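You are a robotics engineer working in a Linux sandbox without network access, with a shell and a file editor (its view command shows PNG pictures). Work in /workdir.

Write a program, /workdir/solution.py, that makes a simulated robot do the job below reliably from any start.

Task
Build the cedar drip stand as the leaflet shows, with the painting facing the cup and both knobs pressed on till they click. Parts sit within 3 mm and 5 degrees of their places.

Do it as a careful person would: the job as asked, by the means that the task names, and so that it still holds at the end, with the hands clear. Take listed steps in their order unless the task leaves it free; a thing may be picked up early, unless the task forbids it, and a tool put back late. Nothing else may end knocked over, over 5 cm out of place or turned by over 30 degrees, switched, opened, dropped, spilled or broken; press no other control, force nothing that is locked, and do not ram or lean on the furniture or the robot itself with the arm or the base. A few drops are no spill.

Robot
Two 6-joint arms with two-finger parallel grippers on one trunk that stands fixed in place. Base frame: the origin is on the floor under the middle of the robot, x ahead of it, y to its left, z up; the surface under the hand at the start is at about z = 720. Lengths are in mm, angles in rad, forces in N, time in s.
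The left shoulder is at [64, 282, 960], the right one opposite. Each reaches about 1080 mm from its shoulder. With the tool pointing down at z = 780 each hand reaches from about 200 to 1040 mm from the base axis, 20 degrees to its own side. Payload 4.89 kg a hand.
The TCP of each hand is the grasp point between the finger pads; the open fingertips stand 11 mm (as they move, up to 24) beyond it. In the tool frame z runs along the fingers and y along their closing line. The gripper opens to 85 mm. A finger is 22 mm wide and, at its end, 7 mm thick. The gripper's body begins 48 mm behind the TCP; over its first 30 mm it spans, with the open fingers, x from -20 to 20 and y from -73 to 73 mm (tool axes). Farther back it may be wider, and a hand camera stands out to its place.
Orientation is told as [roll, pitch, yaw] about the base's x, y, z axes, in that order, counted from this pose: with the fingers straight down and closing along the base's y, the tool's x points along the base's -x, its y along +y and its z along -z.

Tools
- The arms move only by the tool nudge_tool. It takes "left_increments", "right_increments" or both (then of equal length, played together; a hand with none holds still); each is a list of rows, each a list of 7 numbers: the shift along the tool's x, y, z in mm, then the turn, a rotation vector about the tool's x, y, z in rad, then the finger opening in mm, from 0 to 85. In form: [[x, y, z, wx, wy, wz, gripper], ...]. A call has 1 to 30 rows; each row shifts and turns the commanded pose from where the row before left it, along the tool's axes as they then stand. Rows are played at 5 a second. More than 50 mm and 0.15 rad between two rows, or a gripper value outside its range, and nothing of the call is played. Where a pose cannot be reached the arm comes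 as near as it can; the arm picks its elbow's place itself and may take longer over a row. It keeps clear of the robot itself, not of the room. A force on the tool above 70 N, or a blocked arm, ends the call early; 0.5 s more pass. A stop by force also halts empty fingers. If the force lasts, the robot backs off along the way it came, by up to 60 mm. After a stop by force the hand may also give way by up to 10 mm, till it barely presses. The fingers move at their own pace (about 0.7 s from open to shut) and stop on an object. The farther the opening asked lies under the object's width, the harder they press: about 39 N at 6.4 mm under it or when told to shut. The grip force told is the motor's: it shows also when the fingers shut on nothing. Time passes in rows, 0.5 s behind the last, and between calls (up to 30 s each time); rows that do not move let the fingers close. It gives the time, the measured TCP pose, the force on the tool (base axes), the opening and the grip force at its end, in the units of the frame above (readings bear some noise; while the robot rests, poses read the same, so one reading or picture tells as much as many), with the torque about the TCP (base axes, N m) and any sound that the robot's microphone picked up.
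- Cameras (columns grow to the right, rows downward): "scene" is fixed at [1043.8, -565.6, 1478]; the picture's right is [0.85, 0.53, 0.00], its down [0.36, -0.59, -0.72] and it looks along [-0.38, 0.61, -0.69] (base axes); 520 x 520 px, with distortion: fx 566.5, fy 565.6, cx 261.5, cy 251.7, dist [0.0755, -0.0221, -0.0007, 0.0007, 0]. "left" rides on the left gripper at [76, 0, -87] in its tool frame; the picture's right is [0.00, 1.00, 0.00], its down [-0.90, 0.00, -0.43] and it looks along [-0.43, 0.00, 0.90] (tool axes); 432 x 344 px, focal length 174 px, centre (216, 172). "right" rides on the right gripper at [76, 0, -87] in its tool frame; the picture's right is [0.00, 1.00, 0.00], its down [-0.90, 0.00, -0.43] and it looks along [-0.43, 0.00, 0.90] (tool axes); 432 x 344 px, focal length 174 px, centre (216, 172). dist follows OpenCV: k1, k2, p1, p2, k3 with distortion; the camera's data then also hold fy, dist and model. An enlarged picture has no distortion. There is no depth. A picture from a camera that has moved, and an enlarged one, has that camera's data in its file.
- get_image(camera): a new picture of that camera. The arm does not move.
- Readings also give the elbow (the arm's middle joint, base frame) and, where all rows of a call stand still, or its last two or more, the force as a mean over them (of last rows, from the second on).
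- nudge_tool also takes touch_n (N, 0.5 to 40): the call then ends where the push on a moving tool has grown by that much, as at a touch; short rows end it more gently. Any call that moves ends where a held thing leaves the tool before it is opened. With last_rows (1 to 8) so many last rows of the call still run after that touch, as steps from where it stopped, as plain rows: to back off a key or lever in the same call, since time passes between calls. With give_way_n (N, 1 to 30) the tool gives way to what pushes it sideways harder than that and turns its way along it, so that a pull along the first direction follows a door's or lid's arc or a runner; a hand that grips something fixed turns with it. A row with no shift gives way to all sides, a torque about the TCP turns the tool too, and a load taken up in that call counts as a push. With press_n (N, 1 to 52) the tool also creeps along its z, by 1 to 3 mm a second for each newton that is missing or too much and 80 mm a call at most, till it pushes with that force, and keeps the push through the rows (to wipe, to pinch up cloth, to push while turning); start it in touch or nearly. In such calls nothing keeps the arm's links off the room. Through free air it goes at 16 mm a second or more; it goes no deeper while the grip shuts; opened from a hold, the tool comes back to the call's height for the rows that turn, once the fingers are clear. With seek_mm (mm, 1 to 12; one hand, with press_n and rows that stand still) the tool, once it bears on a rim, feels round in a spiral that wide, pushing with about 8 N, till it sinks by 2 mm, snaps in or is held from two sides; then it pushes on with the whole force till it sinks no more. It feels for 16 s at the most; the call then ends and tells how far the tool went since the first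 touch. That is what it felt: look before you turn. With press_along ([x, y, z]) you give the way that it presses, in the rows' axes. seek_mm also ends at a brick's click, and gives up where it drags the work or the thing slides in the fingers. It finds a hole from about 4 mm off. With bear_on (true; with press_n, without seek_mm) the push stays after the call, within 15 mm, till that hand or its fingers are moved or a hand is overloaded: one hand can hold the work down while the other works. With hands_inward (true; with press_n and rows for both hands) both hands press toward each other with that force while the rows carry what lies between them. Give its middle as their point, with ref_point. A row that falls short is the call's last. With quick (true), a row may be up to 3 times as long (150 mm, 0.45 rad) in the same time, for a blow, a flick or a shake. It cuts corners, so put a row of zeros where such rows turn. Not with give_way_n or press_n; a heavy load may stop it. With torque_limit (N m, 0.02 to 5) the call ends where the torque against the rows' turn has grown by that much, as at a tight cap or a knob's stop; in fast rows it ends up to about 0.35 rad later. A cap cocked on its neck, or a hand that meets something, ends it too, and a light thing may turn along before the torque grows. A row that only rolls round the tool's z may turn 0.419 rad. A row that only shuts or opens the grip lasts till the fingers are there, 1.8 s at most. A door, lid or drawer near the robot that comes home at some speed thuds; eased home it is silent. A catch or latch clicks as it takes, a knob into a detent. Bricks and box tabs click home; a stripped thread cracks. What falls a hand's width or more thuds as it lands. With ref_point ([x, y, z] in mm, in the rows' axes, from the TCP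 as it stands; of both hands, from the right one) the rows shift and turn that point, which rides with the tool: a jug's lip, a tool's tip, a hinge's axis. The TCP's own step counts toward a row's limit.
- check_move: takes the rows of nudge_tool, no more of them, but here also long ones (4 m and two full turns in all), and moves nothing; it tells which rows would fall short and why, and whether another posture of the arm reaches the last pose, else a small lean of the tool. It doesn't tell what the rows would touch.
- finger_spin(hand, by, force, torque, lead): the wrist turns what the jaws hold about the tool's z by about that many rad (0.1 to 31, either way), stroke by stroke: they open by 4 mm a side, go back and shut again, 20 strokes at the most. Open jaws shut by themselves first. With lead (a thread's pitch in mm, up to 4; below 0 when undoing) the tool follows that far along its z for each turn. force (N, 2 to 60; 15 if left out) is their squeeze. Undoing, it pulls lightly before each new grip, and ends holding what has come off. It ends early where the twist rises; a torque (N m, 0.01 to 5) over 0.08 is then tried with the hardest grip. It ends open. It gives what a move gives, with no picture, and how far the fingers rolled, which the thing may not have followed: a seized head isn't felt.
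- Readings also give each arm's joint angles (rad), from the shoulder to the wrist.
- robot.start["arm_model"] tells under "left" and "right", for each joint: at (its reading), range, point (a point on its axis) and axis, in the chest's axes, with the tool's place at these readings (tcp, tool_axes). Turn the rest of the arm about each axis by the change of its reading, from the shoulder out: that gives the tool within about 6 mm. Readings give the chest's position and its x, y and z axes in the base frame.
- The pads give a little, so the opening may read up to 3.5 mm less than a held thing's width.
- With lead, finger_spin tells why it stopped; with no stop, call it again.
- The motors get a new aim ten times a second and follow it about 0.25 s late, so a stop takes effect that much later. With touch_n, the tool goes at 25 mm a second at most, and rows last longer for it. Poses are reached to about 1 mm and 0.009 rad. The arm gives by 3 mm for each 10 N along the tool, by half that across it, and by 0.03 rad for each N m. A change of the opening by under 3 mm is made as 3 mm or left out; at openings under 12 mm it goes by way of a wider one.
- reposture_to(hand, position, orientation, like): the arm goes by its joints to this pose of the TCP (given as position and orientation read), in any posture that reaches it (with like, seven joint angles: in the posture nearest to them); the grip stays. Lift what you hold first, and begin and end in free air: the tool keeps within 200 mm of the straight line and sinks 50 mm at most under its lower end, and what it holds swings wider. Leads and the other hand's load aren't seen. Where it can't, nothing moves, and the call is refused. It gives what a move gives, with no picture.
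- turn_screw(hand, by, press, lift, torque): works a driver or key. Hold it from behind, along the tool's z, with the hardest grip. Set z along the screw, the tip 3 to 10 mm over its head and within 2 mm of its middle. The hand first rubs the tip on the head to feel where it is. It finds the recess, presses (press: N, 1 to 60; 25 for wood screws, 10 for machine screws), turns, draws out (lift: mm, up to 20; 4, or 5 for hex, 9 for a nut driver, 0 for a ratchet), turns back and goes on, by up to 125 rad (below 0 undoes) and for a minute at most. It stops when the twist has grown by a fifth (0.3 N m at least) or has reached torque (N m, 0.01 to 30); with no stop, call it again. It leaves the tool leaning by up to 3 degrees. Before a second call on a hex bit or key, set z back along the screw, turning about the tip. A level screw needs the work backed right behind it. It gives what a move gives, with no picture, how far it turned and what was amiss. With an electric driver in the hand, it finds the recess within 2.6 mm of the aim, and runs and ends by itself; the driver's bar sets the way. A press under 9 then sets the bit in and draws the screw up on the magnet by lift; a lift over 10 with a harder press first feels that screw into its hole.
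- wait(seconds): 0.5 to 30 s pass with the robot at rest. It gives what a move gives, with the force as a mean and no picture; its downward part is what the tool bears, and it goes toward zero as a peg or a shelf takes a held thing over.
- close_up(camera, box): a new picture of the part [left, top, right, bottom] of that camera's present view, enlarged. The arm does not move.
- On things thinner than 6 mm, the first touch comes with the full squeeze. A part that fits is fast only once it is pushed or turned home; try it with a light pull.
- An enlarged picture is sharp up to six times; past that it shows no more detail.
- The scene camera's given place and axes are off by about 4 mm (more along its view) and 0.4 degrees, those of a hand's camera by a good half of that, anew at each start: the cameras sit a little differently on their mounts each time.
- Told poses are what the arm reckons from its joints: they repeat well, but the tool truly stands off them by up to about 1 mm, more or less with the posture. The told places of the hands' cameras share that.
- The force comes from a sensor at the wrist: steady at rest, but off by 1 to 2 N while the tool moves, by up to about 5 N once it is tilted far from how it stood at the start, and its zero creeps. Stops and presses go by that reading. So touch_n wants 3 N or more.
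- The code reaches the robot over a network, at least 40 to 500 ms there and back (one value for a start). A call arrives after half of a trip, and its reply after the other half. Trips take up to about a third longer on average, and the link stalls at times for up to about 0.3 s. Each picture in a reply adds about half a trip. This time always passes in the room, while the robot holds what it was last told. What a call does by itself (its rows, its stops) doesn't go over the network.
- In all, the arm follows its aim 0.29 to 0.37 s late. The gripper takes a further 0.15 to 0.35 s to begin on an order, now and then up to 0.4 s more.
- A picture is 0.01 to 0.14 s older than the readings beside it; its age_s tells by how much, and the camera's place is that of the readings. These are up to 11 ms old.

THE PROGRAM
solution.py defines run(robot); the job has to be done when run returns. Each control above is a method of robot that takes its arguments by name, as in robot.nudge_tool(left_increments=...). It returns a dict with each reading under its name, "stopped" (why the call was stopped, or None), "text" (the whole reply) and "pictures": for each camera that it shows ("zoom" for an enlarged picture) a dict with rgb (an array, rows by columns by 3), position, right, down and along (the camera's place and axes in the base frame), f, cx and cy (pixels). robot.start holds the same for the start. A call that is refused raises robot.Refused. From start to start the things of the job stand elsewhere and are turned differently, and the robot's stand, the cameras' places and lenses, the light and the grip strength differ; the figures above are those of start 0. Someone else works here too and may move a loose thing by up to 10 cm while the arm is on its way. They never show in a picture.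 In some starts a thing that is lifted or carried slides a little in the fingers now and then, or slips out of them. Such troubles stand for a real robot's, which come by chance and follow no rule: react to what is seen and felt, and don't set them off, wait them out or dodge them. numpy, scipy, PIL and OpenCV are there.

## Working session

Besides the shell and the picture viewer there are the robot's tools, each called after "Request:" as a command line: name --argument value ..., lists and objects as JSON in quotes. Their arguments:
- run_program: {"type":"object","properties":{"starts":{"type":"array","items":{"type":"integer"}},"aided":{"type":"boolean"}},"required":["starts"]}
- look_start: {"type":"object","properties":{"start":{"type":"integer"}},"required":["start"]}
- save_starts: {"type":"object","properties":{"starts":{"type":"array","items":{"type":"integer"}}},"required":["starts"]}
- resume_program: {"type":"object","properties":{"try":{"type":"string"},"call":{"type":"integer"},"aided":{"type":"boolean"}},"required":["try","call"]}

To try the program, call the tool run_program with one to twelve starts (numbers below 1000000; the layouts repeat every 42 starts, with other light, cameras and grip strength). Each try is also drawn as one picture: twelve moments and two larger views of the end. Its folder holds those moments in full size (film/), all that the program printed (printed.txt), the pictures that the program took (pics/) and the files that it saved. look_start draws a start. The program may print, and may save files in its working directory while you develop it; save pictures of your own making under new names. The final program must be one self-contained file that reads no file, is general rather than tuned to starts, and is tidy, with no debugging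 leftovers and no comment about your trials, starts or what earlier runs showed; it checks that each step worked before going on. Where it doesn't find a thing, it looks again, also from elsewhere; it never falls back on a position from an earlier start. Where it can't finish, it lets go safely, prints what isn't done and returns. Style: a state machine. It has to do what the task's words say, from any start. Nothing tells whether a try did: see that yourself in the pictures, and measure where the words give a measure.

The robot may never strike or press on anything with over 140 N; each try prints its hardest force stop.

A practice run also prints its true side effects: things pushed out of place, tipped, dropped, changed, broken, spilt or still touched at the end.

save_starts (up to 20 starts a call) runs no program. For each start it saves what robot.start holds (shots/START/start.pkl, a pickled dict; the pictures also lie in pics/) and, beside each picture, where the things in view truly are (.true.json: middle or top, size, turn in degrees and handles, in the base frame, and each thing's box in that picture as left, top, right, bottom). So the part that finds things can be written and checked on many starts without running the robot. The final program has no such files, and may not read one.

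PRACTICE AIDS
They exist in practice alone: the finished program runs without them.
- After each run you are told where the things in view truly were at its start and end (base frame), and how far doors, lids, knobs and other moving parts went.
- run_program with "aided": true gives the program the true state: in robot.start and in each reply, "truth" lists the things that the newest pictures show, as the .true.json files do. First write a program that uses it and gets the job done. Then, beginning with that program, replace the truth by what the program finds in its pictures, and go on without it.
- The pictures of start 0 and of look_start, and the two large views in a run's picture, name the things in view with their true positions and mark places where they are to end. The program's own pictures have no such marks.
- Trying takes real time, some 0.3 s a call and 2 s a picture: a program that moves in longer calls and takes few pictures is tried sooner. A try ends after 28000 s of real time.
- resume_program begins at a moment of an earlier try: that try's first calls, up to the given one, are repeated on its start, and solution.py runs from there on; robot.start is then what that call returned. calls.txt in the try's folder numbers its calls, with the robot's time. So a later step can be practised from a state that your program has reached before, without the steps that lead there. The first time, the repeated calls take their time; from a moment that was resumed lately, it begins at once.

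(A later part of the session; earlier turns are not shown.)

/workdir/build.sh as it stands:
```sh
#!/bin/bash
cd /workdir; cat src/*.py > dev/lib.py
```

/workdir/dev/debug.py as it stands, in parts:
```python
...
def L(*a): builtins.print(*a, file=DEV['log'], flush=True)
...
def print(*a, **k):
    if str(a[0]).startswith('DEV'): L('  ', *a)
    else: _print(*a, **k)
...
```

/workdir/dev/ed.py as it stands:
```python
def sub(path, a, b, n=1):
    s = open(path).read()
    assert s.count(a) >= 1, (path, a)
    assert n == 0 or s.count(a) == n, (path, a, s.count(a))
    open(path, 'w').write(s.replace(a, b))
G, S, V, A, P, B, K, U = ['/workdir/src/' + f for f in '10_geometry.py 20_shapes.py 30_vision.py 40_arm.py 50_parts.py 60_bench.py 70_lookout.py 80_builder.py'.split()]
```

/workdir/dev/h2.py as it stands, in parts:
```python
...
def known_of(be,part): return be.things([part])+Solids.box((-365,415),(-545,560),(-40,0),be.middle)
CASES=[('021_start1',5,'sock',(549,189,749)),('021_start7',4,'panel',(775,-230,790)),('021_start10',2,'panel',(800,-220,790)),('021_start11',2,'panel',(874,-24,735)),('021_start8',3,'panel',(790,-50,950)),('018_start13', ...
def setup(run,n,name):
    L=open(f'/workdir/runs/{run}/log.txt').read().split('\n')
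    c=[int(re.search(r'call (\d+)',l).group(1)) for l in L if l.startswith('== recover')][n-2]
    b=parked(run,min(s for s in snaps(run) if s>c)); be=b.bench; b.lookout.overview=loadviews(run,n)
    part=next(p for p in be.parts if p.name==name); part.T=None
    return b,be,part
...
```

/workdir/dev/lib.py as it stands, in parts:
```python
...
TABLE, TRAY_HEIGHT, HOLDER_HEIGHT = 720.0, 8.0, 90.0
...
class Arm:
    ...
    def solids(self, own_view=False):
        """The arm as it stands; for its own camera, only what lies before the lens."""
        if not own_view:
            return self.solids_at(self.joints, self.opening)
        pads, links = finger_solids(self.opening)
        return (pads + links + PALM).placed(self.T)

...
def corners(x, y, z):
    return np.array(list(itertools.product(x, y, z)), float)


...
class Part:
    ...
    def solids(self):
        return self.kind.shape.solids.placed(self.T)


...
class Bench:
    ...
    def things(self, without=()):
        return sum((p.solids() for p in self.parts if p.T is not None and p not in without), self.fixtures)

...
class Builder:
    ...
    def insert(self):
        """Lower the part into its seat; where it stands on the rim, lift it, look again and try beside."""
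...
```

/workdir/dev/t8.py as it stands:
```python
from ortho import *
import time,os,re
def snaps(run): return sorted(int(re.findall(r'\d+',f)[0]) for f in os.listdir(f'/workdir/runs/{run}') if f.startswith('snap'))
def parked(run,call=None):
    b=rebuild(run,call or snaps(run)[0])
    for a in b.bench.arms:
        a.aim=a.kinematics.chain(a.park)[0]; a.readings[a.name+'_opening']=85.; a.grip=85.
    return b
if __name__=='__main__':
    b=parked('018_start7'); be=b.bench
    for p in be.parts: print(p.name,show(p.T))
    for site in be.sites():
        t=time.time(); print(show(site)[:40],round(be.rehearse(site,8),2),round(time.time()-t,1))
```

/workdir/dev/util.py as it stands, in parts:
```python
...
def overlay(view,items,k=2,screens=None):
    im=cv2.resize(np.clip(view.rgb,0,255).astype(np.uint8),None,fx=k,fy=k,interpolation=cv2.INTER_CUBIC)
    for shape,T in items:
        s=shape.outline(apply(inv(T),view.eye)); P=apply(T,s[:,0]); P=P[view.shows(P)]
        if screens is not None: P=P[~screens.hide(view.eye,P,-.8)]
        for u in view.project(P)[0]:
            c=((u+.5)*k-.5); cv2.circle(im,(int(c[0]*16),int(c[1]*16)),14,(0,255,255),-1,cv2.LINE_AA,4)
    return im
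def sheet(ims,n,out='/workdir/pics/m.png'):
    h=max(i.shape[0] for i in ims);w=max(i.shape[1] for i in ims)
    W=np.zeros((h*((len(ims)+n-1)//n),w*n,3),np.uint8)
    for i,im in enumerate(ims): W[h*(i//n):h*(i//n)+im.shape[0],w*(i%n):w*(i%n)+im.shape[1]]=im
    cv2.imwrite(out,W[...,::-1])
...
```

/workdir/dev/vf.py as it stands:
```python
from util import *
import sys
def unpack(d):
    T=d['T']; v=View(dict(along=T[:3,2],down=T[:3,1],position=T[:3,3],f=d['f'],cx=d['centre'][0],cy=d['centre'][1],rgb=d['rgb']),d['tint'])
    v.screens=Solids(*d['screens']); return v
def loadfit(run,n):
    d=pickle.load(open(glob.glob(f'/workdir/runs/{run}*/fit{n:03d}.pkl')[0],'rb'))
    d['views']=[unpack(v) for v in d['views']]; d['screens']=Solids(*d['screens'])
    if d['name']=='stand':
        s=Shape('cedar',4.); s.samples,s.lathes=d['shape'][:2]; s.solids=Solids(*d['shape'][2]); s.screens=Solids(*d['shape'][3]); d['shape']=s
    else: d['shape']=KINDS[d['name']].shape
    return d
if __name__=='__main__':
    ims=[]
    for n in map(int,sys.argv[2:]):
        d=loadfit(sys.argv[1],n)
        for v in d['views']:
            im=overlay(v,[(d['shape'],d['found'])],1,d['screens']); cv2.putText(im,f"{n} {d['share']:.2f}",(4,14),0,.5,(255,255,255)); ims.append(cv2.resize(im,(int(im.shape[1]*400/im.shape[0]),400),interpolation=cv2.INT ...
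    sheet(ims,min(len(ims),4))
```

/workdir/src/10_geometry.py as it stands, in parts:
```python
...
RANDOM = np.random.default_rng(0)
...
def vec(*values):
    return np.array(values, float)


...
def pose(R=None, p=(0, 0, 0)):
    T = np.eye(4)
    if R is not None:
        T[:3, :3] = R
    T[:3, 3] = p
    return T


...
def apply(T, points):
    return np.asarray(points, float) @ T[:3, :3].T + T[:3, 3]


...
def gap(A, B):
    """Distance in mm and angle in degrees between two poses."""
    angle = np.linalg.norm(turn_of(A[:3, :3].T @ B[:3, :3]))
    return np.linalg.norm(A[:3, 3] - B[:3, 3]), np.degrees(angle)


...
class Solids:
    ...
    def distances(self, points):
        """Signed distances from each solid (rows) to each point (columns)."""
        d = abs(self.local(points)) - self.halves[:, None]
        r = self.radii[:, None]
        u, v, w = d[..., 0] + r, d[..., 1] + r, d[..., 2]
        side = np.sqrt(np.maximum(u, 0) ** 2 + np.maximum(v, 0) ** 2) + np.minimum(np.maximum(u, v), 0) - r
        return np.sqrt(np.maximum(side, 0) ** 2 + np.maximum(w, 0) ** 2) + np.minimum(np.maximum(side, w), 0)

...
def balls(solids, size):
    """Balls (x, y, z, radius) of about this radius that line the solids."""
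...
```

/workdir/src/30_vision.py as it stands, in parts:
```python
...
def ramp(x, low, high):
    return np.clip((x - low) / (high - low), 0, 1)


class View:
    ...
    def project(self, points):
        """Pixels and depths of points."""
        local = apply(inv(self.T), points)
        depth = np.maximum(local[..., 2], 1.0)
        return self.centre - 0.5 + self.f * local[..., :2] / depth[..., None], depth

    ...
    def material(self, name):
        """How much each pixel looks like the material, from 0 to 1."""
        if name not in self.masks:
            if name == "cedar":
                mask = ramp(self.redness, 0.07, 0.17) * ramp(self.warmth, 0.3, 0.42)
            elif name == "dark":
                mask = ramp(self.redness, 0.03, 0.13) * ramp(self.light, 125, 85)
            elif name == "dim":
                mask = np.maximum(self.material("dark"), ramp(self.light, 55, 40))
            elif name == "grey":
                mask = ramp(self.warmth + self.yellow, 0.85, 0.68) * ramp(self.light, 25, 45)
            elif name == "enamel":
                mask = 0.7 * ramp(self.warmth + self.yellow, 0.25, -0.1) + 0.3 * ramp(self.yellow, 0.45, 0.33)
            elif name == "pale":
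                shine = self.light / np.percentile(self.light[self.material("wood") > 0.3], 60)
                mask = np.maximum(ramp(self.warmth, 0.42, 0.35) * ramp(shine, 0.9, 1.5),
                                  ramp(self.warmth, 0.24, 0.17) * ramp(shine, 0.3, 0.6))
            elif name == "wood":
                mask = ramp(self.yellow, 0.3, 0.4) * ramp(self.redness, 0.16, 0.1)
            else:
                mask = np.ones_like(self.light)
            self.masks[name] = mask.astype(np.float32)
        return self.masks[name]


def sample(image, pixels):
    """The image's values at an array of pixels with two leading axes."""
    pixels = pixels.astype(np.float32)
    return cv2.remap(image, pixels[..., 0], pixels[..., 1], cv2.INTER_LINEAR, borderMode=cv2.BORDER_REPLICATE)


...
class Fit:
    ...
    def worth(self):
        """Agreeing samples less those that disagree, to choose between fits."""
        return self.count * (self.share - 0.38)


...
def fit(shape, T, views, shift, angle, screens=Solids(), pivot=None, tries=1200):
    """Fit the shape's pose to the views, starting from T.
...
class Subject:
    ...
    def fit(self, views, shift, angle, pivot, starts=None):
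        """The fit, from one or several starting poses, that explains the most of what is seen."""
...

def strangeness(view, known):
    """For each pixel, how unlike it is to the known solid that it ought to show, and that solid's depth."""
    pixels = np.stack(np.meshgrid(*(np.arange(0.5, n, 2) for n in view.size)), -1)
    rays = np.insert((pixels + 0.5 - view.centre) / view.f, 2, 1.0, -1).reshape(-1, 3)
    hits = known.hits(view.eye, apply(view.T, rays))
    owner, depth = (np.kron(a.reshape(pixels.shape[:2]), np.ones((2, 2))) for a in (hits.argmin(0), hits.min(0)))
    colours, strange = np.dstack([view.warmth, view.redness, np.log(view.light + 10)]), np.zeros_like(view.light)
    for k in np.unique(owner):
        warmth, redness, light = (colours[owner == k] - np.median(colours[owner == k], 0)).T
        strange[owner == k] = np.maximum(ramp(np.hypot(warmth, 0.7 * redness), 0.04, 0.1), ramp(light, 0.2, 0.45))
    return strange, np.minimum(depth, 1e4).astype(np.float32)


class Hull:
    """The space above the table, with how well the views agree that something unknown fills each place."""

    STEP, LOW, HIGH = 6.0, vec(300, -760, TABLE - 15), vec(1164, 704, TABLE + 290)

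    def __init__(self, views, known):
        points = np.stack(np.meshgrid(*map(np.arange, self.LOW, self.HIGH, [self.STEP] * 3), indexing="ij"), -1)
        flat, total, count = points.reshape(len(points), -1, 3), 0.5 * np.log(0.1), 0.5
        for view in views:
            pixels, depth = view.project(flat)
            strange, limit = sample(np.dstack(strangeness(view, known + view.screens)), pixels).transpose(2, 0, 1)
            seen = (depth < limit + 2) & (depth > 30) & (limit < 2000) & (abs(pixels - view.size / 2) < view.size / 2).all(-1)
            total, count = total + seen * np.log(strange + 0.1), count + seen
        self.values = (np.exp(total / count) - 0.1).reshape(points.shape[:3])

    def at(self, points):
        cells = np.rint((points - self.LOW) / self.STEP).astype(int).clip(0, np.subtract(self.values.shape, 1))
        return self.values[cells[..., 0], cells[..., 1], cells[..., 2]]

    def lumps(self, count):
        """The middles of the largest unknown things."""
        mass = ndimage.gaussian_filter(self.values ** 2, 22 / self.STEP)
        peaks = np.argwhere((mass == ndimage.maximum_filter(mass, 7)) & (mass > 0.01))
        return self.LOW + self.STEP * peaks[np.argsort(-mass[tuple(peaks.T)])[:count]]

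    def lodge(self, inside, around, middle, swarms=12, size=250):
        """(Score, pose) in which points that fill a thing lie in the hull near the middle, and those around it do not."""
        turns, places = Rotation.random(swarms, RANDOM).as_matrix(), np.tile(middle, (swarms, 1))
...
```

View /workdir/pics/m.png

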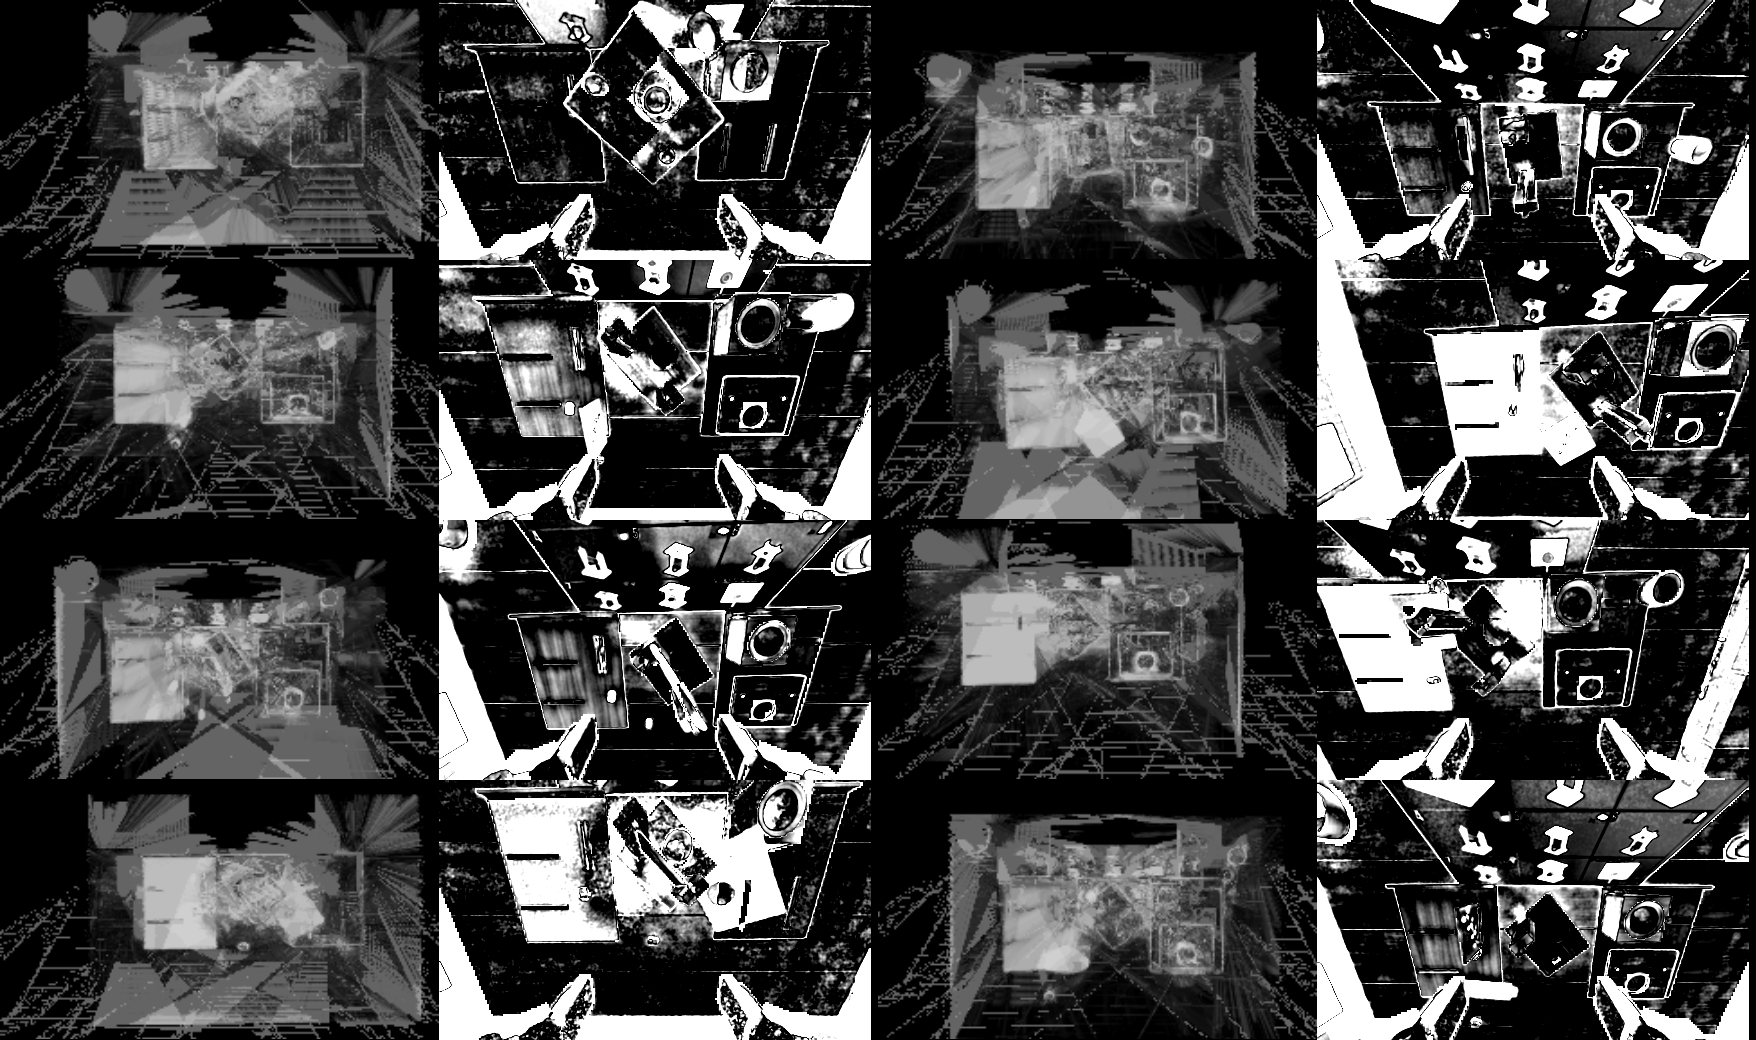

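```bash
cd /workdir/dev && python - <<'E'
from ed import *
s=open(V).read(); i=s.index('def strangeness'); s=s[:i]+'''def strangeness(view, known):
    """For each pixel, how unlike it is to the known solid that it ought to show, and that solid's depth."""
    pixels = np.stack(np.meshgrid(*(np.arange(0.5, n, 2) for n in view.size)), -1)
    rays = np.insert((pixels + 0.5 - view.centre) / view.f, 2, 1.0, -1).reshape(-1, 3)
    hits = np.insert(known.hits(view.eye, apply(view.T, rays)), 0, 1e4, 0)
    owner, depth = (np.kron(a.reshape(pixels.shape[:2]), np.ones((2, 2))) for a in (hits.argmin(0), hits.min(0)))
    colours, strange = np.dstack([view.warmth, view.redness, np.log(view.light + 10)]), np.zeros_like(view.light)
    for k in np.unique(owner):
        warmth, redness, light = (colours[owner == k] - np.median(colours[owner == k], 0)).T
        strange[owner == k] = np.maximum(ramp(np.hypot(warmth, 0.7 * redness), 0.04, 0.1), ramp(light, 0.2, 0.45))
    return strange, depth.astype(np.float32)


class Hull:
    """The space above the table, with how well the views agree that something unknown fills each place."""

    STEP, LOW, HIGH = 6.0, vec(300, -760, TABLE - 15), vec(1164, 704, TABLE + 290)

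    def __init__(self, views, known, material):
        points = np.stack(np.meshgrid(*map(np.arange, self.LOW, self.HIGH, [self.STEP] * 3), indexing="ij"), -1)
        flat, total, count = points.reshape(len(points), -1, 3), 0.5 * np.log(0.1), 0.5
        for view in views:
            pixels, depth = view.project(flat)
            strange, limit = strangeness(view, known + view.screens)
            strange, limit = sample(strange * view.material(material), pixels), sample(limit, pixels)
            seen = (depth < limit + 2) & (depth > 30) & (limit < 2000) & (abs(pixels - view.size / 2) < view.size / 2).all(-1)
            total, count = total + seen * np.log(strange + 0.1), count + seen
        self.values = ((np.exp(total / count) - 0.1) * (count > 2)).reshape(points.shape[:3])

    def at(self, points):
        cells = np.rint((points - self.LOW) / self.STEP).astype(int).clip(0, np.subtract(self.values.shape, 1))
        return self.values[cells[..., 0], cells[..., 1], cells[..., 2]]

    def lumps(self, count):
        """The middles of the largest unknown things."""
        mass = ndimage.gaussian_filter(self.values ** 2, 22 / self.STEP)
        peaks = np.argwhere((mass == ndimage.maximum_filter(mass, 7)) & (mass > 0.01))
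        return self.LOW + self.STEP * peaks[np.argsort(-mass[tuple(peaks.T)])[:count]]

    def lodge(self, inside, around, middle, swarms=24, size=250):
        """(Score, pose) near the middle in which the one set of points lies in the hull and the other does not."""
        turns, places = Rotation.random(swarms, RANDOM).as_matrix(), np.tile(middle, (swarms, 1))
        for spread in (2.5, 2.0, 1.3, 0.8, 0.8, 0.5, 0.5, 0.3, 0.3):
            moves = RANDOM.normal(size=(swarms * size, 6)) * spread * (np.arange(swarms * size) % size > 0)[:, None]
            turns = Rotation.from_rotvec(0.3 * moves[:, 3:]).as_matrix() @ turns.repeat(size, 0)
            places = 9.0 * moves[:, :3] + places.repeat(size, 0)
            filled, spare = (self.at(points @ turns.transpose(0, 2, 1) + places[:, None]).mean(1) for points in (inside, around))
            scores = filled - 0.6 * spare
            best = scores.reshape(swarms, size).argmax(1) + size * np.arange(swarms)
            turns, places = turns[best], places[best]
        return list(zip(scores[best], map(pose, turns, places)))
'''
open(V,'w').write(s)
sub(V,'''                shine = self.light / np.percentile(self.light[self.material("wood") > 0.3], 60)
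                mask = np.maximum(ramp(self.warmth, 0.42, 0.35) * ramp(shine, 0.9, 1.5),
                                  ramp(self.warmth, 0.24, 0.17) * ramp(shine, 0.3, 0.6))
''','''                mask = ramp(self.warmth, 0.44, 0.37) * ramp(self.light, 25, 45)
''')
E
cd .. && ./build.sh && cd dev && cat > h3.py <<'E'
from h2 import *
def pts(kind):
    P=RANDOM.uniform(kind.corners[0]-15,kind.corners[-1]+15,(6000,3)); d=kind.shape.solids.distances(P).min(0)
    return RANDOM.permutation(kind.balls[:,:3])[:70]-kind.middle, P[(d>9)&(d<15)][:70]-kind.middle
ims=[]
for run,n,name,_ in CASES:
    b,be,part=setup(run,n,name); t=time.time(); known=known_of(be,part); vs=b.lookout.overview; kind=part.kind
    h=Hull(vs,known,kind.colour); L=h.lumps(3); print(run,name,round(time.time()-t,1),L.tolist())
    found=sorted([p for m in L for p in h.lodge(*pts(kind),m)],key=lambda p:-p[0]); print('  t',round(time.time()-t,1))
    fits=[]
    for s,T in found[:16]:
        T=T@pose(p=-kind.middle); f=fit(kind.shape,T,vs,8.,8.,be.things([part]),kind.middle); fits.append((f.worth(),s,f,T))
    for w,s,f,T in sorted(fits,key=lambda f:-f[0])[:4]: print('   ',round(s,2),round(f.share,2),f.count,apply(f.T,kind.middle),f.T[2,:3],np.round(gap(T@pose(p=kind.middle),f.T@pose(p=kind.middle)),1))
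    print('  t',round(time.time()-t,1))
    f=max(fits,key=lambda f:f[0])[2]
    top=h.values.max(2); im=np.dstack([np.clip(top*255,0,255).astype(np.uint8)]*3); im=cv2.resize(im,None,fx=1.8,fy=1.8)
    v=vs[2 if name in('sock','top board') else -1]
    ims+=[im[:260],overlay(v,[(kind.shape,f.T)],1)[:260]]
sheet(ims,4)
E
python h3.py
```

```text
021_start1 sock 4.7 [[564.0, 170.0, 765.0], [630.0, 266.0, 837.0], [534.0, -58.0, 789.0]]
  t 5.7
    0.4 0.46 683 [561.5  186.84 759.14] [-0.2   0.34  0.92] [7.  8.3]
    0.4 0.4 970 [550.86 185.36 749.33] [0.13 0.32 0.94] [ 8.  10.9]
    0.4 0.4 980 [550.89 185.36 749.1 ] [0.13 0.31 0.94] [8.9 8.1]
    0.39 0.39 752 [580.44 174.97 763.89] [-0.49  0.19  0.85] [12.8  1.3]
  t 8.3
021_start7 panel 4.7 [[750.0, -196.0, 771.0], [636.0, 146.0, 747.0], [774.0, 314.0, 777.0]]
  t 5.8
    0.35 0.68 953 [ 762.67 -212.38  789.76] [-0.06  0.47  0.88] [ 9.5 11.6]
    0.35 0.68 921 [ 762.34 -212.42  789.56] [ 0.05  0.47 -0.88] [12.4 18.3]
    0.37 0.59 1153 [ 762.5  -214.16  790.55] [-0.05 -0.49 -0.87] [10.7 14.9]
    0.34 0.64 812 [ 764.31 -206.82  787.77] [-0.08  0.38  0.92] [ 7.2 13.9]
  t 8.5
021_start10 panel 4.8 [[810.0, -154.0, 783.0], [570.0, 332.0, 759.0], [618.0, 146.0, 975.0]]
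  t 6.0
    0.45 0.81 993 [ 796.1  -156.9   784.03] [-1. -0. -0.] [7.  1.6]
    0.46 0.81 993 [ 796.1  -156.9   784.04] [ 1. -0.  0.] [2.6 2.2]
    0.45 0.81 991 [ 796.11 -156.9   784.05] [-1. -0. -0.] [3.5 0.5]
    0.45 0.81 991 [ 796.11 -156.9   784.04] [-1. -0. -0.] [2.5 3.2]
  t 9.2
021_start11 panel 4.7 [[858.0, -28.0, 753.0], [570.0, -190.0, 741.0], [786.0, -46.0, 933.0]]
  t 5.9
    0.59 0.74 1309 [872.52 -21.57 737.09] [0.04 0.98 0.17] [9.3 7.1]
    0.59 0.73 1309 [872.71 -21.66 736.92] [0.03 0.98 0.17] [12.   7.6]
    0.6 0.73 1309 [872.77 -21.72 736.88] [0.03 0.98 0.18] [10.5  6.2]
    0.6 0.73 1309 [872.79 -21.76 736.9 ] [0.03 0.98 0.18] [7.7 7.8]
  t 9.8
021_start8 panel 4.8 [[606.0, 176.0, 747.0], [768.0, -34.0, 951.0], [786.0, -40.0, 873.0]]
  t 5.9
    0.34 0.63 866 [776.02 -30.41 922.82] [0.76 0.05 0.65] [ 7.4 12.7]
    0.32 0.62 866 [775.99 -32.18 922.37] [0.76 0.02 0.64] [10.3 10.7]
    0.32 0.62 863 [776.18 -32.12 922.63] [-0.77  0.01 -0.64] [10.   8.9]
    0.33 0.61 864 [776.01 -32.16 922.51] [-0.77  0.02 -0.64] [5.3 6.8]
  t 8.7
018_start13 panel 4.6 [[594.0, -238.0, 765.0], [480.0, 86.0, 741.0], [540.0, 44.0, 855.0]]
  t 5.8
    0.4 0.48 793 [ 608.25 -218.4   782.46] [ 0.97  0.2  -0.13] [11.7  9.3]
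    0.39 0.45 910 [ 608.06 -216.72  779.43] [ 0.97  0.21 -0.12] [11.4 14.4]
    0.41 0.42 867 [ 590.54 -226.66  789.5 ] [ 0.06 -0.22 -0.97] [15.8  9.4]
    0.4 0.41 888 [ 619.18 -236.89  771.81] [ 0.24  0.37 -0.9 ] [ 6.  12.5]
  t 8.5
021_start1 top board 4.5 [[780.0, 218.0, 753.0], [708.0, 242.0, 807.0], [720.0, 62.0, 999.0]]
  t 5.6
    0.36 0.72 1305 [727.61 214.96 784.91] [-0.17  0.54  0.83] [7.  7.3]
    0.36 0.72 1305 [727.61 214.95 784.9 ] [-0.17  0.54  0.83] [8.9 8.1]
    0.35 0.72 1305 [727.6  214.95 784.89] [-0.17  0.54  0.83] [3.2 4.5]
    0.37 0.3 1136 [727.07 219.24 783.82] [ 0.04  0.82 -0.57] [20.3 14. ]
  t 9.0
021_start3 second post 4.5 [[888.0, -172.0, 753.0], [534.0, -76.0, 945.0], [888.0, 296.0, 753.0]]
  t 5.7
    0.61 0.62 1371 [ 896.72 -163.29  737.92] [0.53 0.85 0.03] [ 4.2 13.3]
    0.61 0.61 1375 [ 898.48 -162.95  738.77] [0.59 0.81 0.02] [ 6.5 22.8]
    0.61 0.57 1413 [ 893.54 -160.66  744.61] [ 0.56  0.82 -0.06] [ 4.1 24.1]
    0.61 0.55 1450 [ 900.31 -150.89  735.86] [ 0.54 -0.83  0.08] [ 1.5 26.5]
  t 11.0
```

View /workdir/pics/m.png

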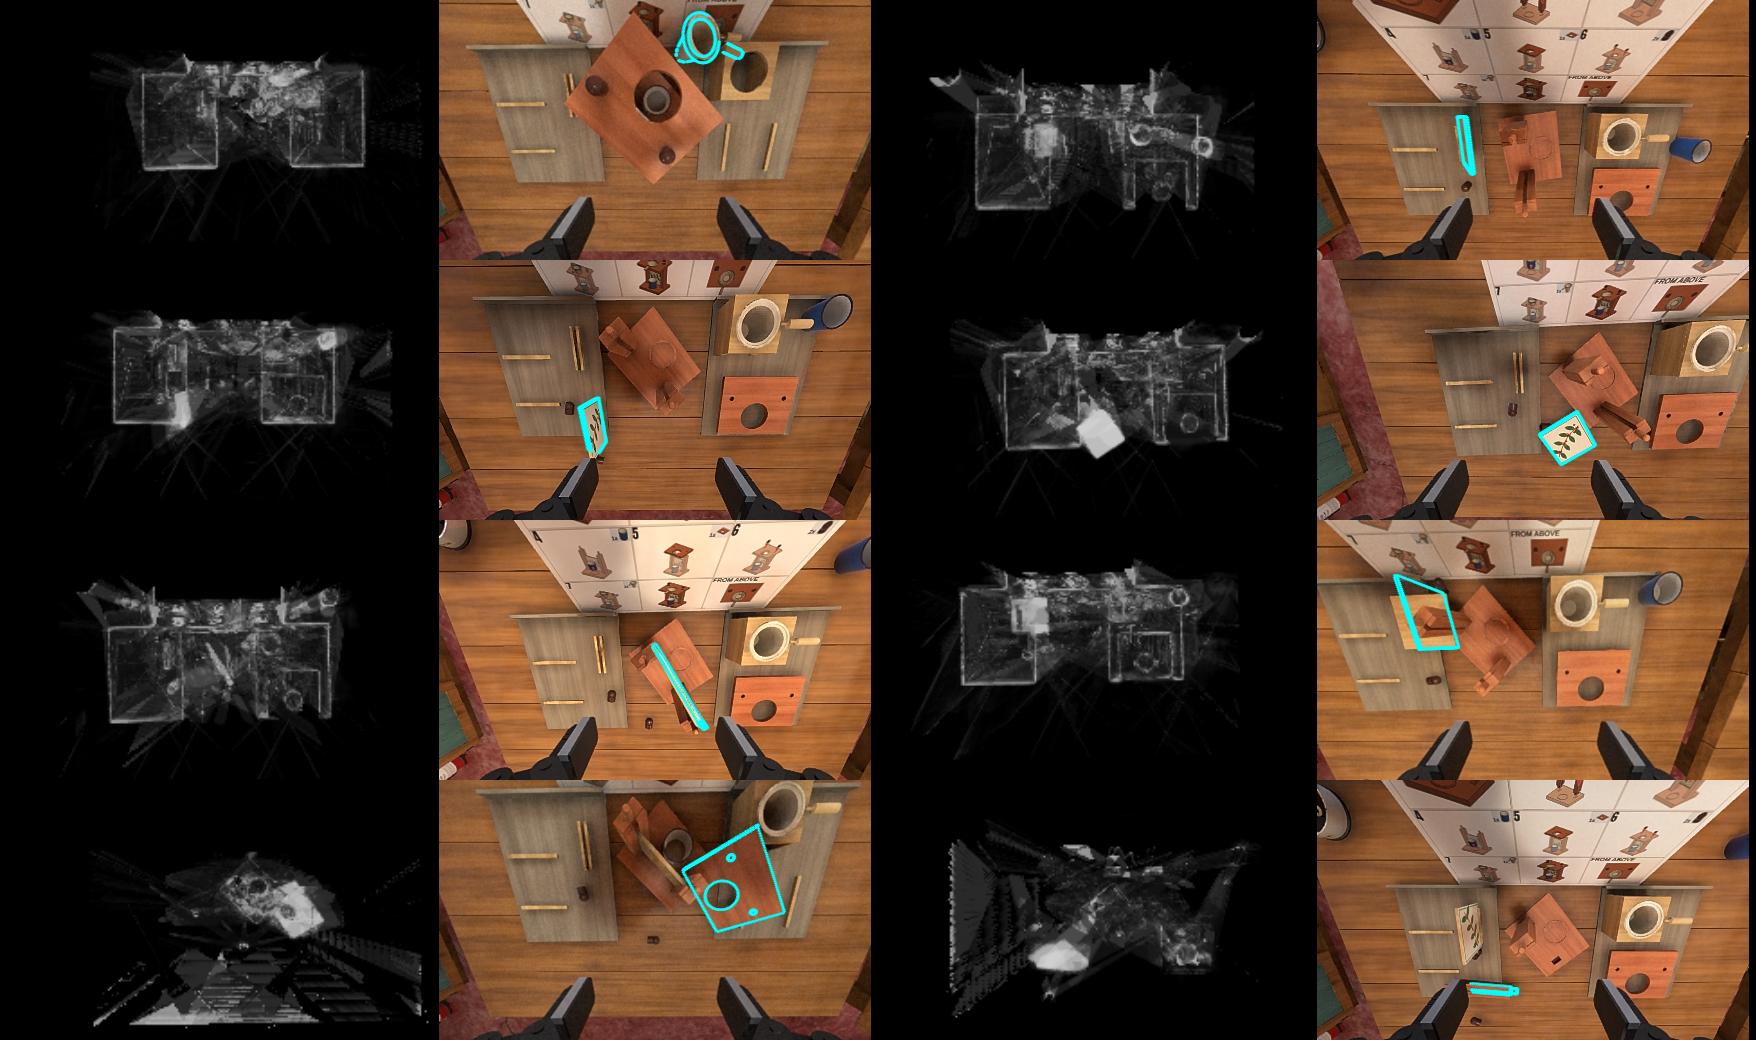

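```bash
cd /workdir && grep -n -B12 -A3 "at \[ 442" runs/021_start10/log.txt | cut -c1-170; grep -n -B14 -A6 "87 N" runs/021_start10/log.txt | head -40 | cut -c1-200; grep -n -A22 "== check \[sock\]" runs/021_start7/log.txt | grep -E "fit#|sits|SETB|==" | cut -c1-170 | head -40
```

```text
245-  190 t=548.4 nudge r n=16  p=[ 567.8 -233.2  841.6] F=[-1.1 -1.4  0.3] o=85.3  
246-   fit#54 panel views 2 share 0.78 n 137 moved [ 1.92 -6.1  -0.69] [  1.29  -6.39 178.77] 0.5s
247-    at [ 586.3 -379.9  724.5] yaw 0.1 z [-0.    1.   -0.07]
248-ABANDONED panel [ 586.3 -379.9  724.5] yaw 0.1 z [-0.    1.   -0.07]
249-== next_step [panel] call 191 cpu 232
250-== locate [cup] call 191 cpu 232
251-  193 t=557.1 nudge r n=30  p=[ 418.9 -231.7 1013.8] F=[ 0.7 -0.7  0.3] o=85.3  
252-  194 t=561.1 nudge r n=16  p=[ 528.8 -240.9  831.1] F=[0.7 0.  0.6] o=85.3  
253-   fit#55 cup views 2 share 0.63 n 86 moved [  3.03  15.79 -16.  ] [ 58.07 -72.96 -62.91] 3.1s
254-  197 t=573.6 nudge r n=30  p=[ 473.3 -193.8  975. ] F=[ 0.2 -1.6  0.1] o=85.3  
255-  198 t=575.5 nudge r n=5  p=[ 513.9 -186.9  838.6] F=[-0.2 -1.3  1.2] o=85.3  
256-   fit#56 cup views 2 share 0.65 n 93 moved [ -1.24  14.44 -14.14] [59.29 80.79 63.83] 3.3s
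257:    at [ 442.  -204.6  737.4] yaw 96.0 z [ 0.99  0.1  -0.05]
258-== choose_way [cup] call 199 cpu 241
259-!! SETBACK no grasp is found for it
260-== recover [cup] call 199 cpu 241
328-== grasp [cup] call 260 cpu 271
329-  261 t=758.5 nudge l n=1  p=[666.4 270.3 816. ] F=[ 1.7 -0.4  0.7] o=72.4  
330-  262 t=762.2 nudge l n=14  p=[673.7 322.4 788.3] F=[0.2 0.5 0.7] o=72.4  
331-   fit#70 cup views 1 share 0.89 n 229 moved [-0.47  0.94  1.56] [-0.    0.15  0.  ] 0.0s
332-  264 t=766.2 nudge l n=14 {'touch_n': 5.0} p=[627.1 323.1 758.5] F=[1.  0.3 0.4] o=72.4  
333-  265 t=768.5 nudge l n=1  p=[627.2 323.2 758.5] F=[1.1 0.6 0.4] o=55.6  
334-      TRUE little blue cup [600.0, 323.0, 754.0] -90.0 88
335-  266 t=770.2 nudge l n=4  p=[626.8 323.2 798.8] F=[ 0.6  0.3 -1.5] o=55.6  
336-   fit#71 cup views 1 share 0.83 n 177 moved [0.02 1.4  0.58] [0.43 0.77 0.  ] 0.0s
337-   fit#72 cup views 1 share 0.88 n 177 moved [0.02 2.61 2.37] [-0.33  0.74 -0.04] 0.1s
338-== carry [cup] call 267 cpu 271
339-  268 t=777.7 nudge l n=30  p=[610.8  12.5 965.7] F=[ 0.5 -0.1 -0.1] o=55.6  
340-  269 t=779.7 nudge l n=6  p=[640.1   3.  833.8] F=[ 0.8 -0.8 -0.2] o=55.6  
341-== align [cup] call 269 cpu 271
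342:  271 t=786.9 nudge r n=26  p=[ 707.6 -106.4  824.1] F=[1.1 1.6 1.6] o=85.3 stopped in row 26 (right hand): the force on the tool passed its limit at 87 N (the readings are from after th 
343:!! SETBACK the right arm was stopped on its way: stopped in row 26 (right hand): the force on the tool passed its limit at 87 N (the readings are from after the stop); the commanded pose is now th
344-== recover [cup] call 271 cpu 272
345-  272 t=788.0 nudge l n=1  p=[640.2   2.6 833.8] F=[ 1.  -0.6 -0.9] o=55.6  
346-  273 t=793.6 nudge r n=24  p=[ 454.4 -528.7 1190.9] F=[-0.2 -0.1  0.6] o=85.3  
347-  274 t=794.7 nudge r n=1  p=[ 454.4 -528.5 1191.3] F=[ 0.  -0.5  0.4] o=85.3  
348-  275 t=797.1 nudge r n=8  p=[ 587.3 -462.1 1074.2] F=[-0.5 -0.7  1.1] o=85.3  
349-  277 t=801.5 nudge r n=16  p=[ 817.1 -372.4 1073.3] F=[-0.6 -0.8  0.9] o=85.3  
940:== check [sock] call 698 cpu 567
941-   fit#233 stand views 1 share 0.61 n 133 moved [ 0.86 -1.72 -0.15] [ 0.   -0.01 -0.09] 0.1s
942-   fit#234 stand views 1 share 0.80 n 534 moved [ 1.11 -1.61  0.17] [-0.11 -0.07  0.3 ] 0.1s
943-   fit#235 sock views 2 share 0.84 n 589 moved [ 2.67  0.86 -0.55] [-0.67 -0.15  3.27] 0.1s
944-   DEV sits sock 1.14 0.84 [ 1.1  1.2 -0.8]
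948-   fit#236 stand views 1 share 0.79 n 610 moved [-0.44  0.72  0.2 ] [-0.05 -0.03 -0.07] 0.1s
949-   fit#237 stand views 1 share 0.79 n 82 moved [-0.48  0.81 -0.21] [0.06 0.02 0.08] 0.1s
950-   fit#238 sock views 2 share 0.74 n 553 moved [ 2.87  0.9  -1.16] [-0.87 -0.71  2.84] 0.1s
951-   DEV sits sock 1.29 0.74 [ 1.2  1.3 -1.6]
954-   fit#239 stand views 1 share 0.81 n 304 moved [0.   0.58 0.19] [-0.07 -0.05 -0.33] 0.1s
955-   fit#240 stand views 1 share 0.81 n 294 moved [ 1.49 -0.61 -0.06] [ 0.23 -0.06 -0.28] 0.1s
956-   fit#241 sock views 2 share 0.75 n 529 moved [ 3.9   1.12 -0.44] [ 0.06 -1.37  2.01] 0.1s
957-   DEV sits sock 1.63 0.75 [ 2.3  1.1 -0.4]
958-!! SETBACK it does not sit in its place
959-== recover [sock] call 709 cpu 580
983:== check [sock] call 729 cpu 584
985-   fit#247 stand views 1 share 0.70 n 532 moved [-0.88 -0.29  0.16] [0.2  0.11 0.06] 0.1s
986-   fit#248 stand views 1 share 0.78 n 231 moved [-0.02  0.51  0.29] [ 0.06 -0.   -0.23] 0.1s
987-   fit#249 sock views 2 share 0.75 n 565 moved [ 2.88  0.78 -0.64] [-0.93 -0.16  3.17] 0.1s
988-   DEV sits sock 1.22 0.75 [ 1.4  1.3 -1.1]
991-   fit#250 stand views 1 share 0.68 n 730 moved [0.69 0.57 0.18] [ 0.22  0.09 -0.09] 0.1s
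992-   fit#251 stand views 1 share 0.90 n 210 moved [ 1.1   0.93 -0.02] [ 0.08 -0.11 -0.11] 0.1s
993-   fit#252 sock views 2 share 0.75 n 553 moved [ 3.01  0.62 -0.85] [-0.4  -1.17  2.55] 0.1s
994-   DEV sits sock 1.28 0.75 [ 1.2  0.8 -1. ]
997-   fit#253 stand views 1 share 0.67 n 738 moved [-0.27  0.02 -0.05] [ 0.24  0.31 -0.02] 0.1s
998-   fit#254 stand views 1 share 0.87 n 189 moved [-0.18  0.81  0.13] [ 0.05  0.03 -0.1 ] 0.1s
999-   fit#255 sock views 2 share 0.67 n 559 moved [ 2.36  0.4  -0.79] [ 0.16 -0.26  2.66] 0.1s
1000-   DEV sits sock 1.01 0.67 [ 1.1  0.3 -0.7]
1001-!! SETBACK it does not sit in its place
1002-== recover [sock] call 740 cpu 589
1074:== check [sock] call 791 cpu 631
1077-   fit#279 stand views 1 share 0.58 n 147 moved [-0.59 -0.68 -0.15] [-0.01 -0.01  0.04] 0.1s
1078-   fit#280 stand views 1 share 0.85 n 342 moved [-0.22  0.71 -0.22] [-0.04 -0.2   0.24] 0.1s
1079-   fit#281 sock views 2 share 0.83 n 572 moved [ 1.25  0.99 -1.35] [-0.7  -1.04 -0.07] 0.1s
1080-   DEV sits sock 0.83 0.83 [ 0.7  1.4 -1.7]
1081-   fit#282 post views 2 share 0.23 n 45 moved [-0.06 -0.06  0.08] [-0.    0.01 -0.01] 0.1s
1082-   fit#283 post views 2 share 0.30 n 56 moved [0.03 0.16 0.  ] [-0.04  0.02  0.01] 0.1s
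1083-   fit#284 top views 2 share 0.96 n 244 moved [-0.07 -0.03 -0.09] [ 0.15 -0.05 -0.03] 0.1s
1084-== next_step [sock] call 796 cpu 634
1085-== inspect [] call 796 cpu 634
```

```bash
cd /workdir && for r in 021_start11 021_start7 021_start10 018_start2 018_start4 018_start6; do echo "## $r"; awk '/== locate \[sock\]/{p=1} p' runs/$r/log.txt | grep -E "sock views|== (grasp|align|insert|release|check)|DEV (sits|short)|HARN" | cut -c1-130 | head -24 | tail -17; done
```

```text
## 021_start11
== grasp [sock] call 483 cpu 360
   fit#168 sock views 1 share 0.88 n 311 moved [ 0.77  0.36 -0.17] [ 0.02  0.15 -0.04] 0.0s
   fit#169 sock views 1 share 0.84 n 238 moved [-0.01  0.68  0.01] [ 1.01 -0.07 -0.97] 0.0s
   fit#170 sock views 1 share 0.84 n 238 moved [-0.04  0.65 -0.02] [ 1.08  0.01 -1.03] 0.3s
== align [sock] call 491 cpu 361
   fit#176 sock views 2 share 0.62 n 483 moved [-1.3   0.23 -2.65] [ 1.86 -1.74  0.42] 0.1s
   fit#177 sock views 2 share 0.68 n 484 moved [-6.18  0.2  -2.96] [ 1.87 -2.77 -3.14] 0.4s
== align [sock] call 497 cpu 365
   fit#183 sock views 2 share 0.71 n 485 moved [ 0.51  0.33 -0.03] [ 0.06 -0.05  0.48] 0.1s
   fit#184 sock views 2 share 0.71 n 483 moved [0.66 0.38 0.07] [-0.02 -0.1   0.62] 0.5s
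   fit#190 sock views 2 share 0.67 n 457 moved [0.81 0.13 0.23] [-1.15  0.6   0.72] 0.1s
== insert [sock] call 507 cpu 371
   DEV short -1.3
== release [sock] call 515 cpu 371
== check [sock] call 517 cpu 371
   fit#193 sock views 2 share 0.77 n 580 moved [ 0.54  0.6  -0.68] [-0.78 -0.74  3.14] 0.1s
   DEV sits sock 0.83 0.77 [-1.3  1.  -1. ]
## 021_start7
   fit#211 sock views 1 share 0.92 n 222 moved [ 0.1   0.23 -0.48] [ 0.88  0.25 -0.15] 0.0s
   fit#212 sock views 1 share 0.94 n 222 moved [ 0.11 -0.04 -0.88] [ 1.27  0.18 -0.11] 0.2s
== align [sock] call 672 cpu 556
   fit#218 sock views 2 share 0.58 n 464 moved [-2.57  2.42 -0.69] [-0.3  -0.1  -1.04] 0.1s
   fit#219 sock views 2 share 0.66 n 479 moved [-5.17  1.85 -2.58] [ 0.69  0.35 -3.2 ] 0.5s
== align [sock] call 679 cpu 560
   fit#225 sock views 2 share 0.66 n 471 moved [ 0.94 -0.88  0.7 ] [-0.17  0.25  0.04] 0.1s
   fit#226 sock views 2 share 0.66 n 471 moved [ 0.71 -0.93  0.66] [-0.14  0.3  -0.19] 0.5s
   fit#232 sock views 2 share 0.72 n 429 moved [0.26 0.22 0.23] [-0.06  0.13  0.1 ] 0.1s
== insert [sock] call 693 cpu 567
   DEV short -2.0
== release [sock] call 696 cpu 567
== check [sock] call 698 cpu 567
   fit#235 sock views 2 share 0.84 n 589 moved [ 2.67  0.86 -0.55] [-0.67 -0.15  3.27] 0.1s
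   DEV sits sock 1.14 0.84 [ 1.1  1.2 -0.8]
   fit#238 sock views 2 share 0.74 n 553 moved [ 2.87  0.9  -1.16] [-0.87 -0.71  2.84] 0.1s
   DEV sits sock 1.29 0.74 [ 1.2  1.3 -1.6]
## 021_start10
== grasp [sock] call 579 cpu 436
   fit#171 sock views 1 share 0.92 n 311 moved [-0.19 -0.12  0.37] [ 0.24 -0.27 -0.08] 0.0s
   fit#172 sock views 1 share 0.83 n 228 moved [-0.27 -0.36 -0.38] [ 0.49 -0.21 -0.24] 0.0s
   fit#173 sock views 1 share 0.85 n 226 moved [-0.18 -0.65 -0.94] [ 0.99 -0.2  -0.16] 0.3s
== align [sock] call 587 cpu 437
   fit#179 sock views 2 share 0.66 n 456 moved [-0.45 -0.53 -0.55] [-0.08  0.12 -0.79] 0.1s
   fit#180 sock views 2 share 0.67 n 480 moved [-2.48 -1.47 -3.08] [ 1.96  1.26 -2.94] 0.5s
   fit#186 sock views 2 share 0.72 n 437 moved [-0.29  0.16  0.15] [-0.04  0.48  0.29] 0.1s
== insert [sock] call 599 cpu 441
   DEV short -1.6
== release [sock] call 604 cpu 441
== check [sock] call 606 cpu 441
   fit#189 sock views 2 share 0.86 n 576 moved [ 2.05 -0.25 -1.82] [ 0.73 -1.07  0.85] 0.1s
   DEV sits sock 1.10 0.86 [ 1.1 -0.7 -1.5]
   fit#192 sock views 2 share 0.77 n 537 moved [ 2.02  0.04 -1.84] [ 0.01 -1.21  0.64] 0.1s
   DEV sits sock 1.09 0.77 [ 1.1  0.  -1.8]
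   fit#195 sock views 2 share 0.72 n 552 moved [ 2.68 -0.12 -1.3 ] [ 0.52 -1.07  0.65] 0.1s
## 018_start2
   fit#231 sock views 1 share 0.91 n 234 moved [ 0.23 -0.47  1.4 ] [0.35 0.1  0.48] 0.0s
   fit#232 sock views 1 share 0.90 n 235 moved [ 0.24 -0.32  1.67] [0.11 0.05 0.52] 0.2s
== align [sock] call 429 cpu 233
   fit#242 sock views 2 share 0.61 n 353 moved [-1.42  0.57 -0.39] [-0.62  0.6  -0.37] 0.1s
   fit#243 sock views 2 share 0.70 n 352 moved [-2.63 -0.04 -1.7 ] [ 1.33  1.01 -3.65] 0.4s
   fit#253 sock views 2 share 0.67 n 351 moved [-1.27 -0.19 -0.31] [-1.46  0.62 -0.37] 0.1s
== insert [sock] call 444 cpu 240
   DEV short -2.4
== release [sock] call 452 cpu 240
== check [sock] call 454 cpu 240
   fit#256 sock views 2 share 0.82 n 576 moved [ 0.75 -0.94 -1.04] [-0.71 -0.53  3.31] 0.1s
   DEV sits sock 0.86 0.82 [-1.  -0.6 -1.4]
   fit#273 sock views 2 share 0.58 n 511 moved [ 1.36 -1.54 -0.52] [-0.37 -0.06  0.21] 0.1s
   fit#278 sock views 2 share 0.63 n 512 moved [ 3.03 -2.11 -0.1 ] [ 0.28 -1.26  1.28] 0.1s
   fit#281 sock views 2 share 0.67 n 510 moved [ 1.61 -1.68 -0.56] [-0.24  0.14  1.7 ] 0.1s
   DEV sits sock 0.96 0.67 [ 0.9 -1.6 -0.7]
   fit#289 sock views 2 share 0.67 n 510 moved [ 0.03 -0.03  0.  ] [ 0.   -0.01  0.02] 0.1s
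## 018_start4
   fit#209 sock views 2 share 0.64 n 383 moved [-1.66 -1.24  0.46] [ 0.45 -2.01 -1.98] 0.4s
   fit#219 sock views 2 share 0.68 n 287 moved [ 0.61 -0.3   0.92] [ 0.18 -0.13 -0.4 ] 0.1s
== insert [sock] call 377 cpu 201
   DEV short -2.1
== release [sock] call 385 cpu 201
== check [sock] call 387 cpu 201
   fit#222 sock views 2 share 0.82 n 553 moved [-1.88 -0.99 -1.71] [ 0.12 -0.14  0.83] 0.1s
   DEV sits sock 1.09 0.82 [-2.3 -1.1 -1.7]
   fit#225 sock views 2 share 0.77 n 524 moved [-0.64 -1.33 -1.21] [-0.67 -1.34  0.85] 0.1s
   DEV sits sock 0.76 0.77 [-1.8 -1.  -1.5]
   fit#242 sock views 2 share 0.68 n 485 moved [-1.38 -0.72 -0.68] [-0.1  -0.2   0.53] 0.1s
   fit#247 sock views 2 share 0.76 n 484 moved [-2.26 -1.01 -1.25] [-1.09  0.88  0.82] 0.1s
   fit#250 sock views 2 share 0.75 n 530 moved [-1.98 -1.31 -1.41] [-0.76  1.1   0.45] 0.1s
   DEV sits sock 1.11 0.75 [-1.6 -0.9 -1.7]
   fit#253 sock views 2 share 0.78 n 523 moved [-0.46 -1.43 -1.15] [-1.18 -1.    1.29] 0.1s
   DEV sits sock 0.76 0.78 [-1.6 -0.8 -1.7]
   fit#261 sock views 2 share 0.78 n 523 moved [-0.   -0.02 -0.  ] [-0.01 -0.01  0.02] 0.1s
## 018_start6
   fit#195 sock views 1 share 0.84 n 222 moved [ 0.08 -0.87  0.48] [ 1.22  0.37 -0.13] 0.2s
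== align [sock] call 360 cpu 198
   fit#205 sock views 2 share 0.66 n 357 moved [-1.72 -0.42 -1.23] [-0.37 -1.86 -0.86] 0.1s
   fit#206 sock views 2 share 0.70 n 356 moved [-3.47 -1.18 -2.55] [ 0.88 -2.61 -2.22] 0.4s
   fit#216 sock views 2 share 0.72 n 359 moved [ 0.17  0.5  -0.38] [0.54 0.21 0.13] 0.1s
== insert [sock] call 371 cpu 203
   DEV short -2.3
== release [sock] call 378 cpu 203
== check [sock] call 380 cpu 203
   fit#219 sock views 2 share 0.82 n 589 moved [ 1.38  0.74 -0.74] [ 0.19 -0.05  1.64] 0.1s
   DEV sits sock 0.69 0.82 [ 0.6  0.6 -0.7]
   fit#236 sock views 2 share 0.55 n 502 moved [ 1.08  0.18 -0.42] [-0.43  0.15  0.06] 0.1s
   DEV sits cup 0.43 0.82 [-1.5  0.4 -0.1]
   fit#249 sock views 2 share 0.00 n 0 moved [-0.  0.  0.] [0. 0. 0.] 0.0s
   DEV sits second knob 0.16 0.96 [-0.3  0.  -0.2]
   fit#262 sock views 2 share 0.65 n 141 moved [ 0.5   0.73 -0.81] [-0.05  0.09 -0.02] 0.0s
   fit#263 sock views 2 share 0.72 n 501 moved [ 0.64  1.03 -0.71] [-0.59  0.56  1.68] 0.1s
```

```bash
cd /workdir/dev && python - <<'E'
from vf import *
ims=[]
for run,n in (('021_start11',176),('021_start11',177),('021_start11',193)):
    d=loadfit(run,n)
    for v in d['views']:
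        im=overlay(v,[(d['shape'],d['found'])],2,d['screens']); ims.append(im)
sheet([cv2.resize(i,None,fx=.8,fy=.8,interpolation=cv2.INTER_AREA) for i in ims],2)
E
```

```text
(no output)
```

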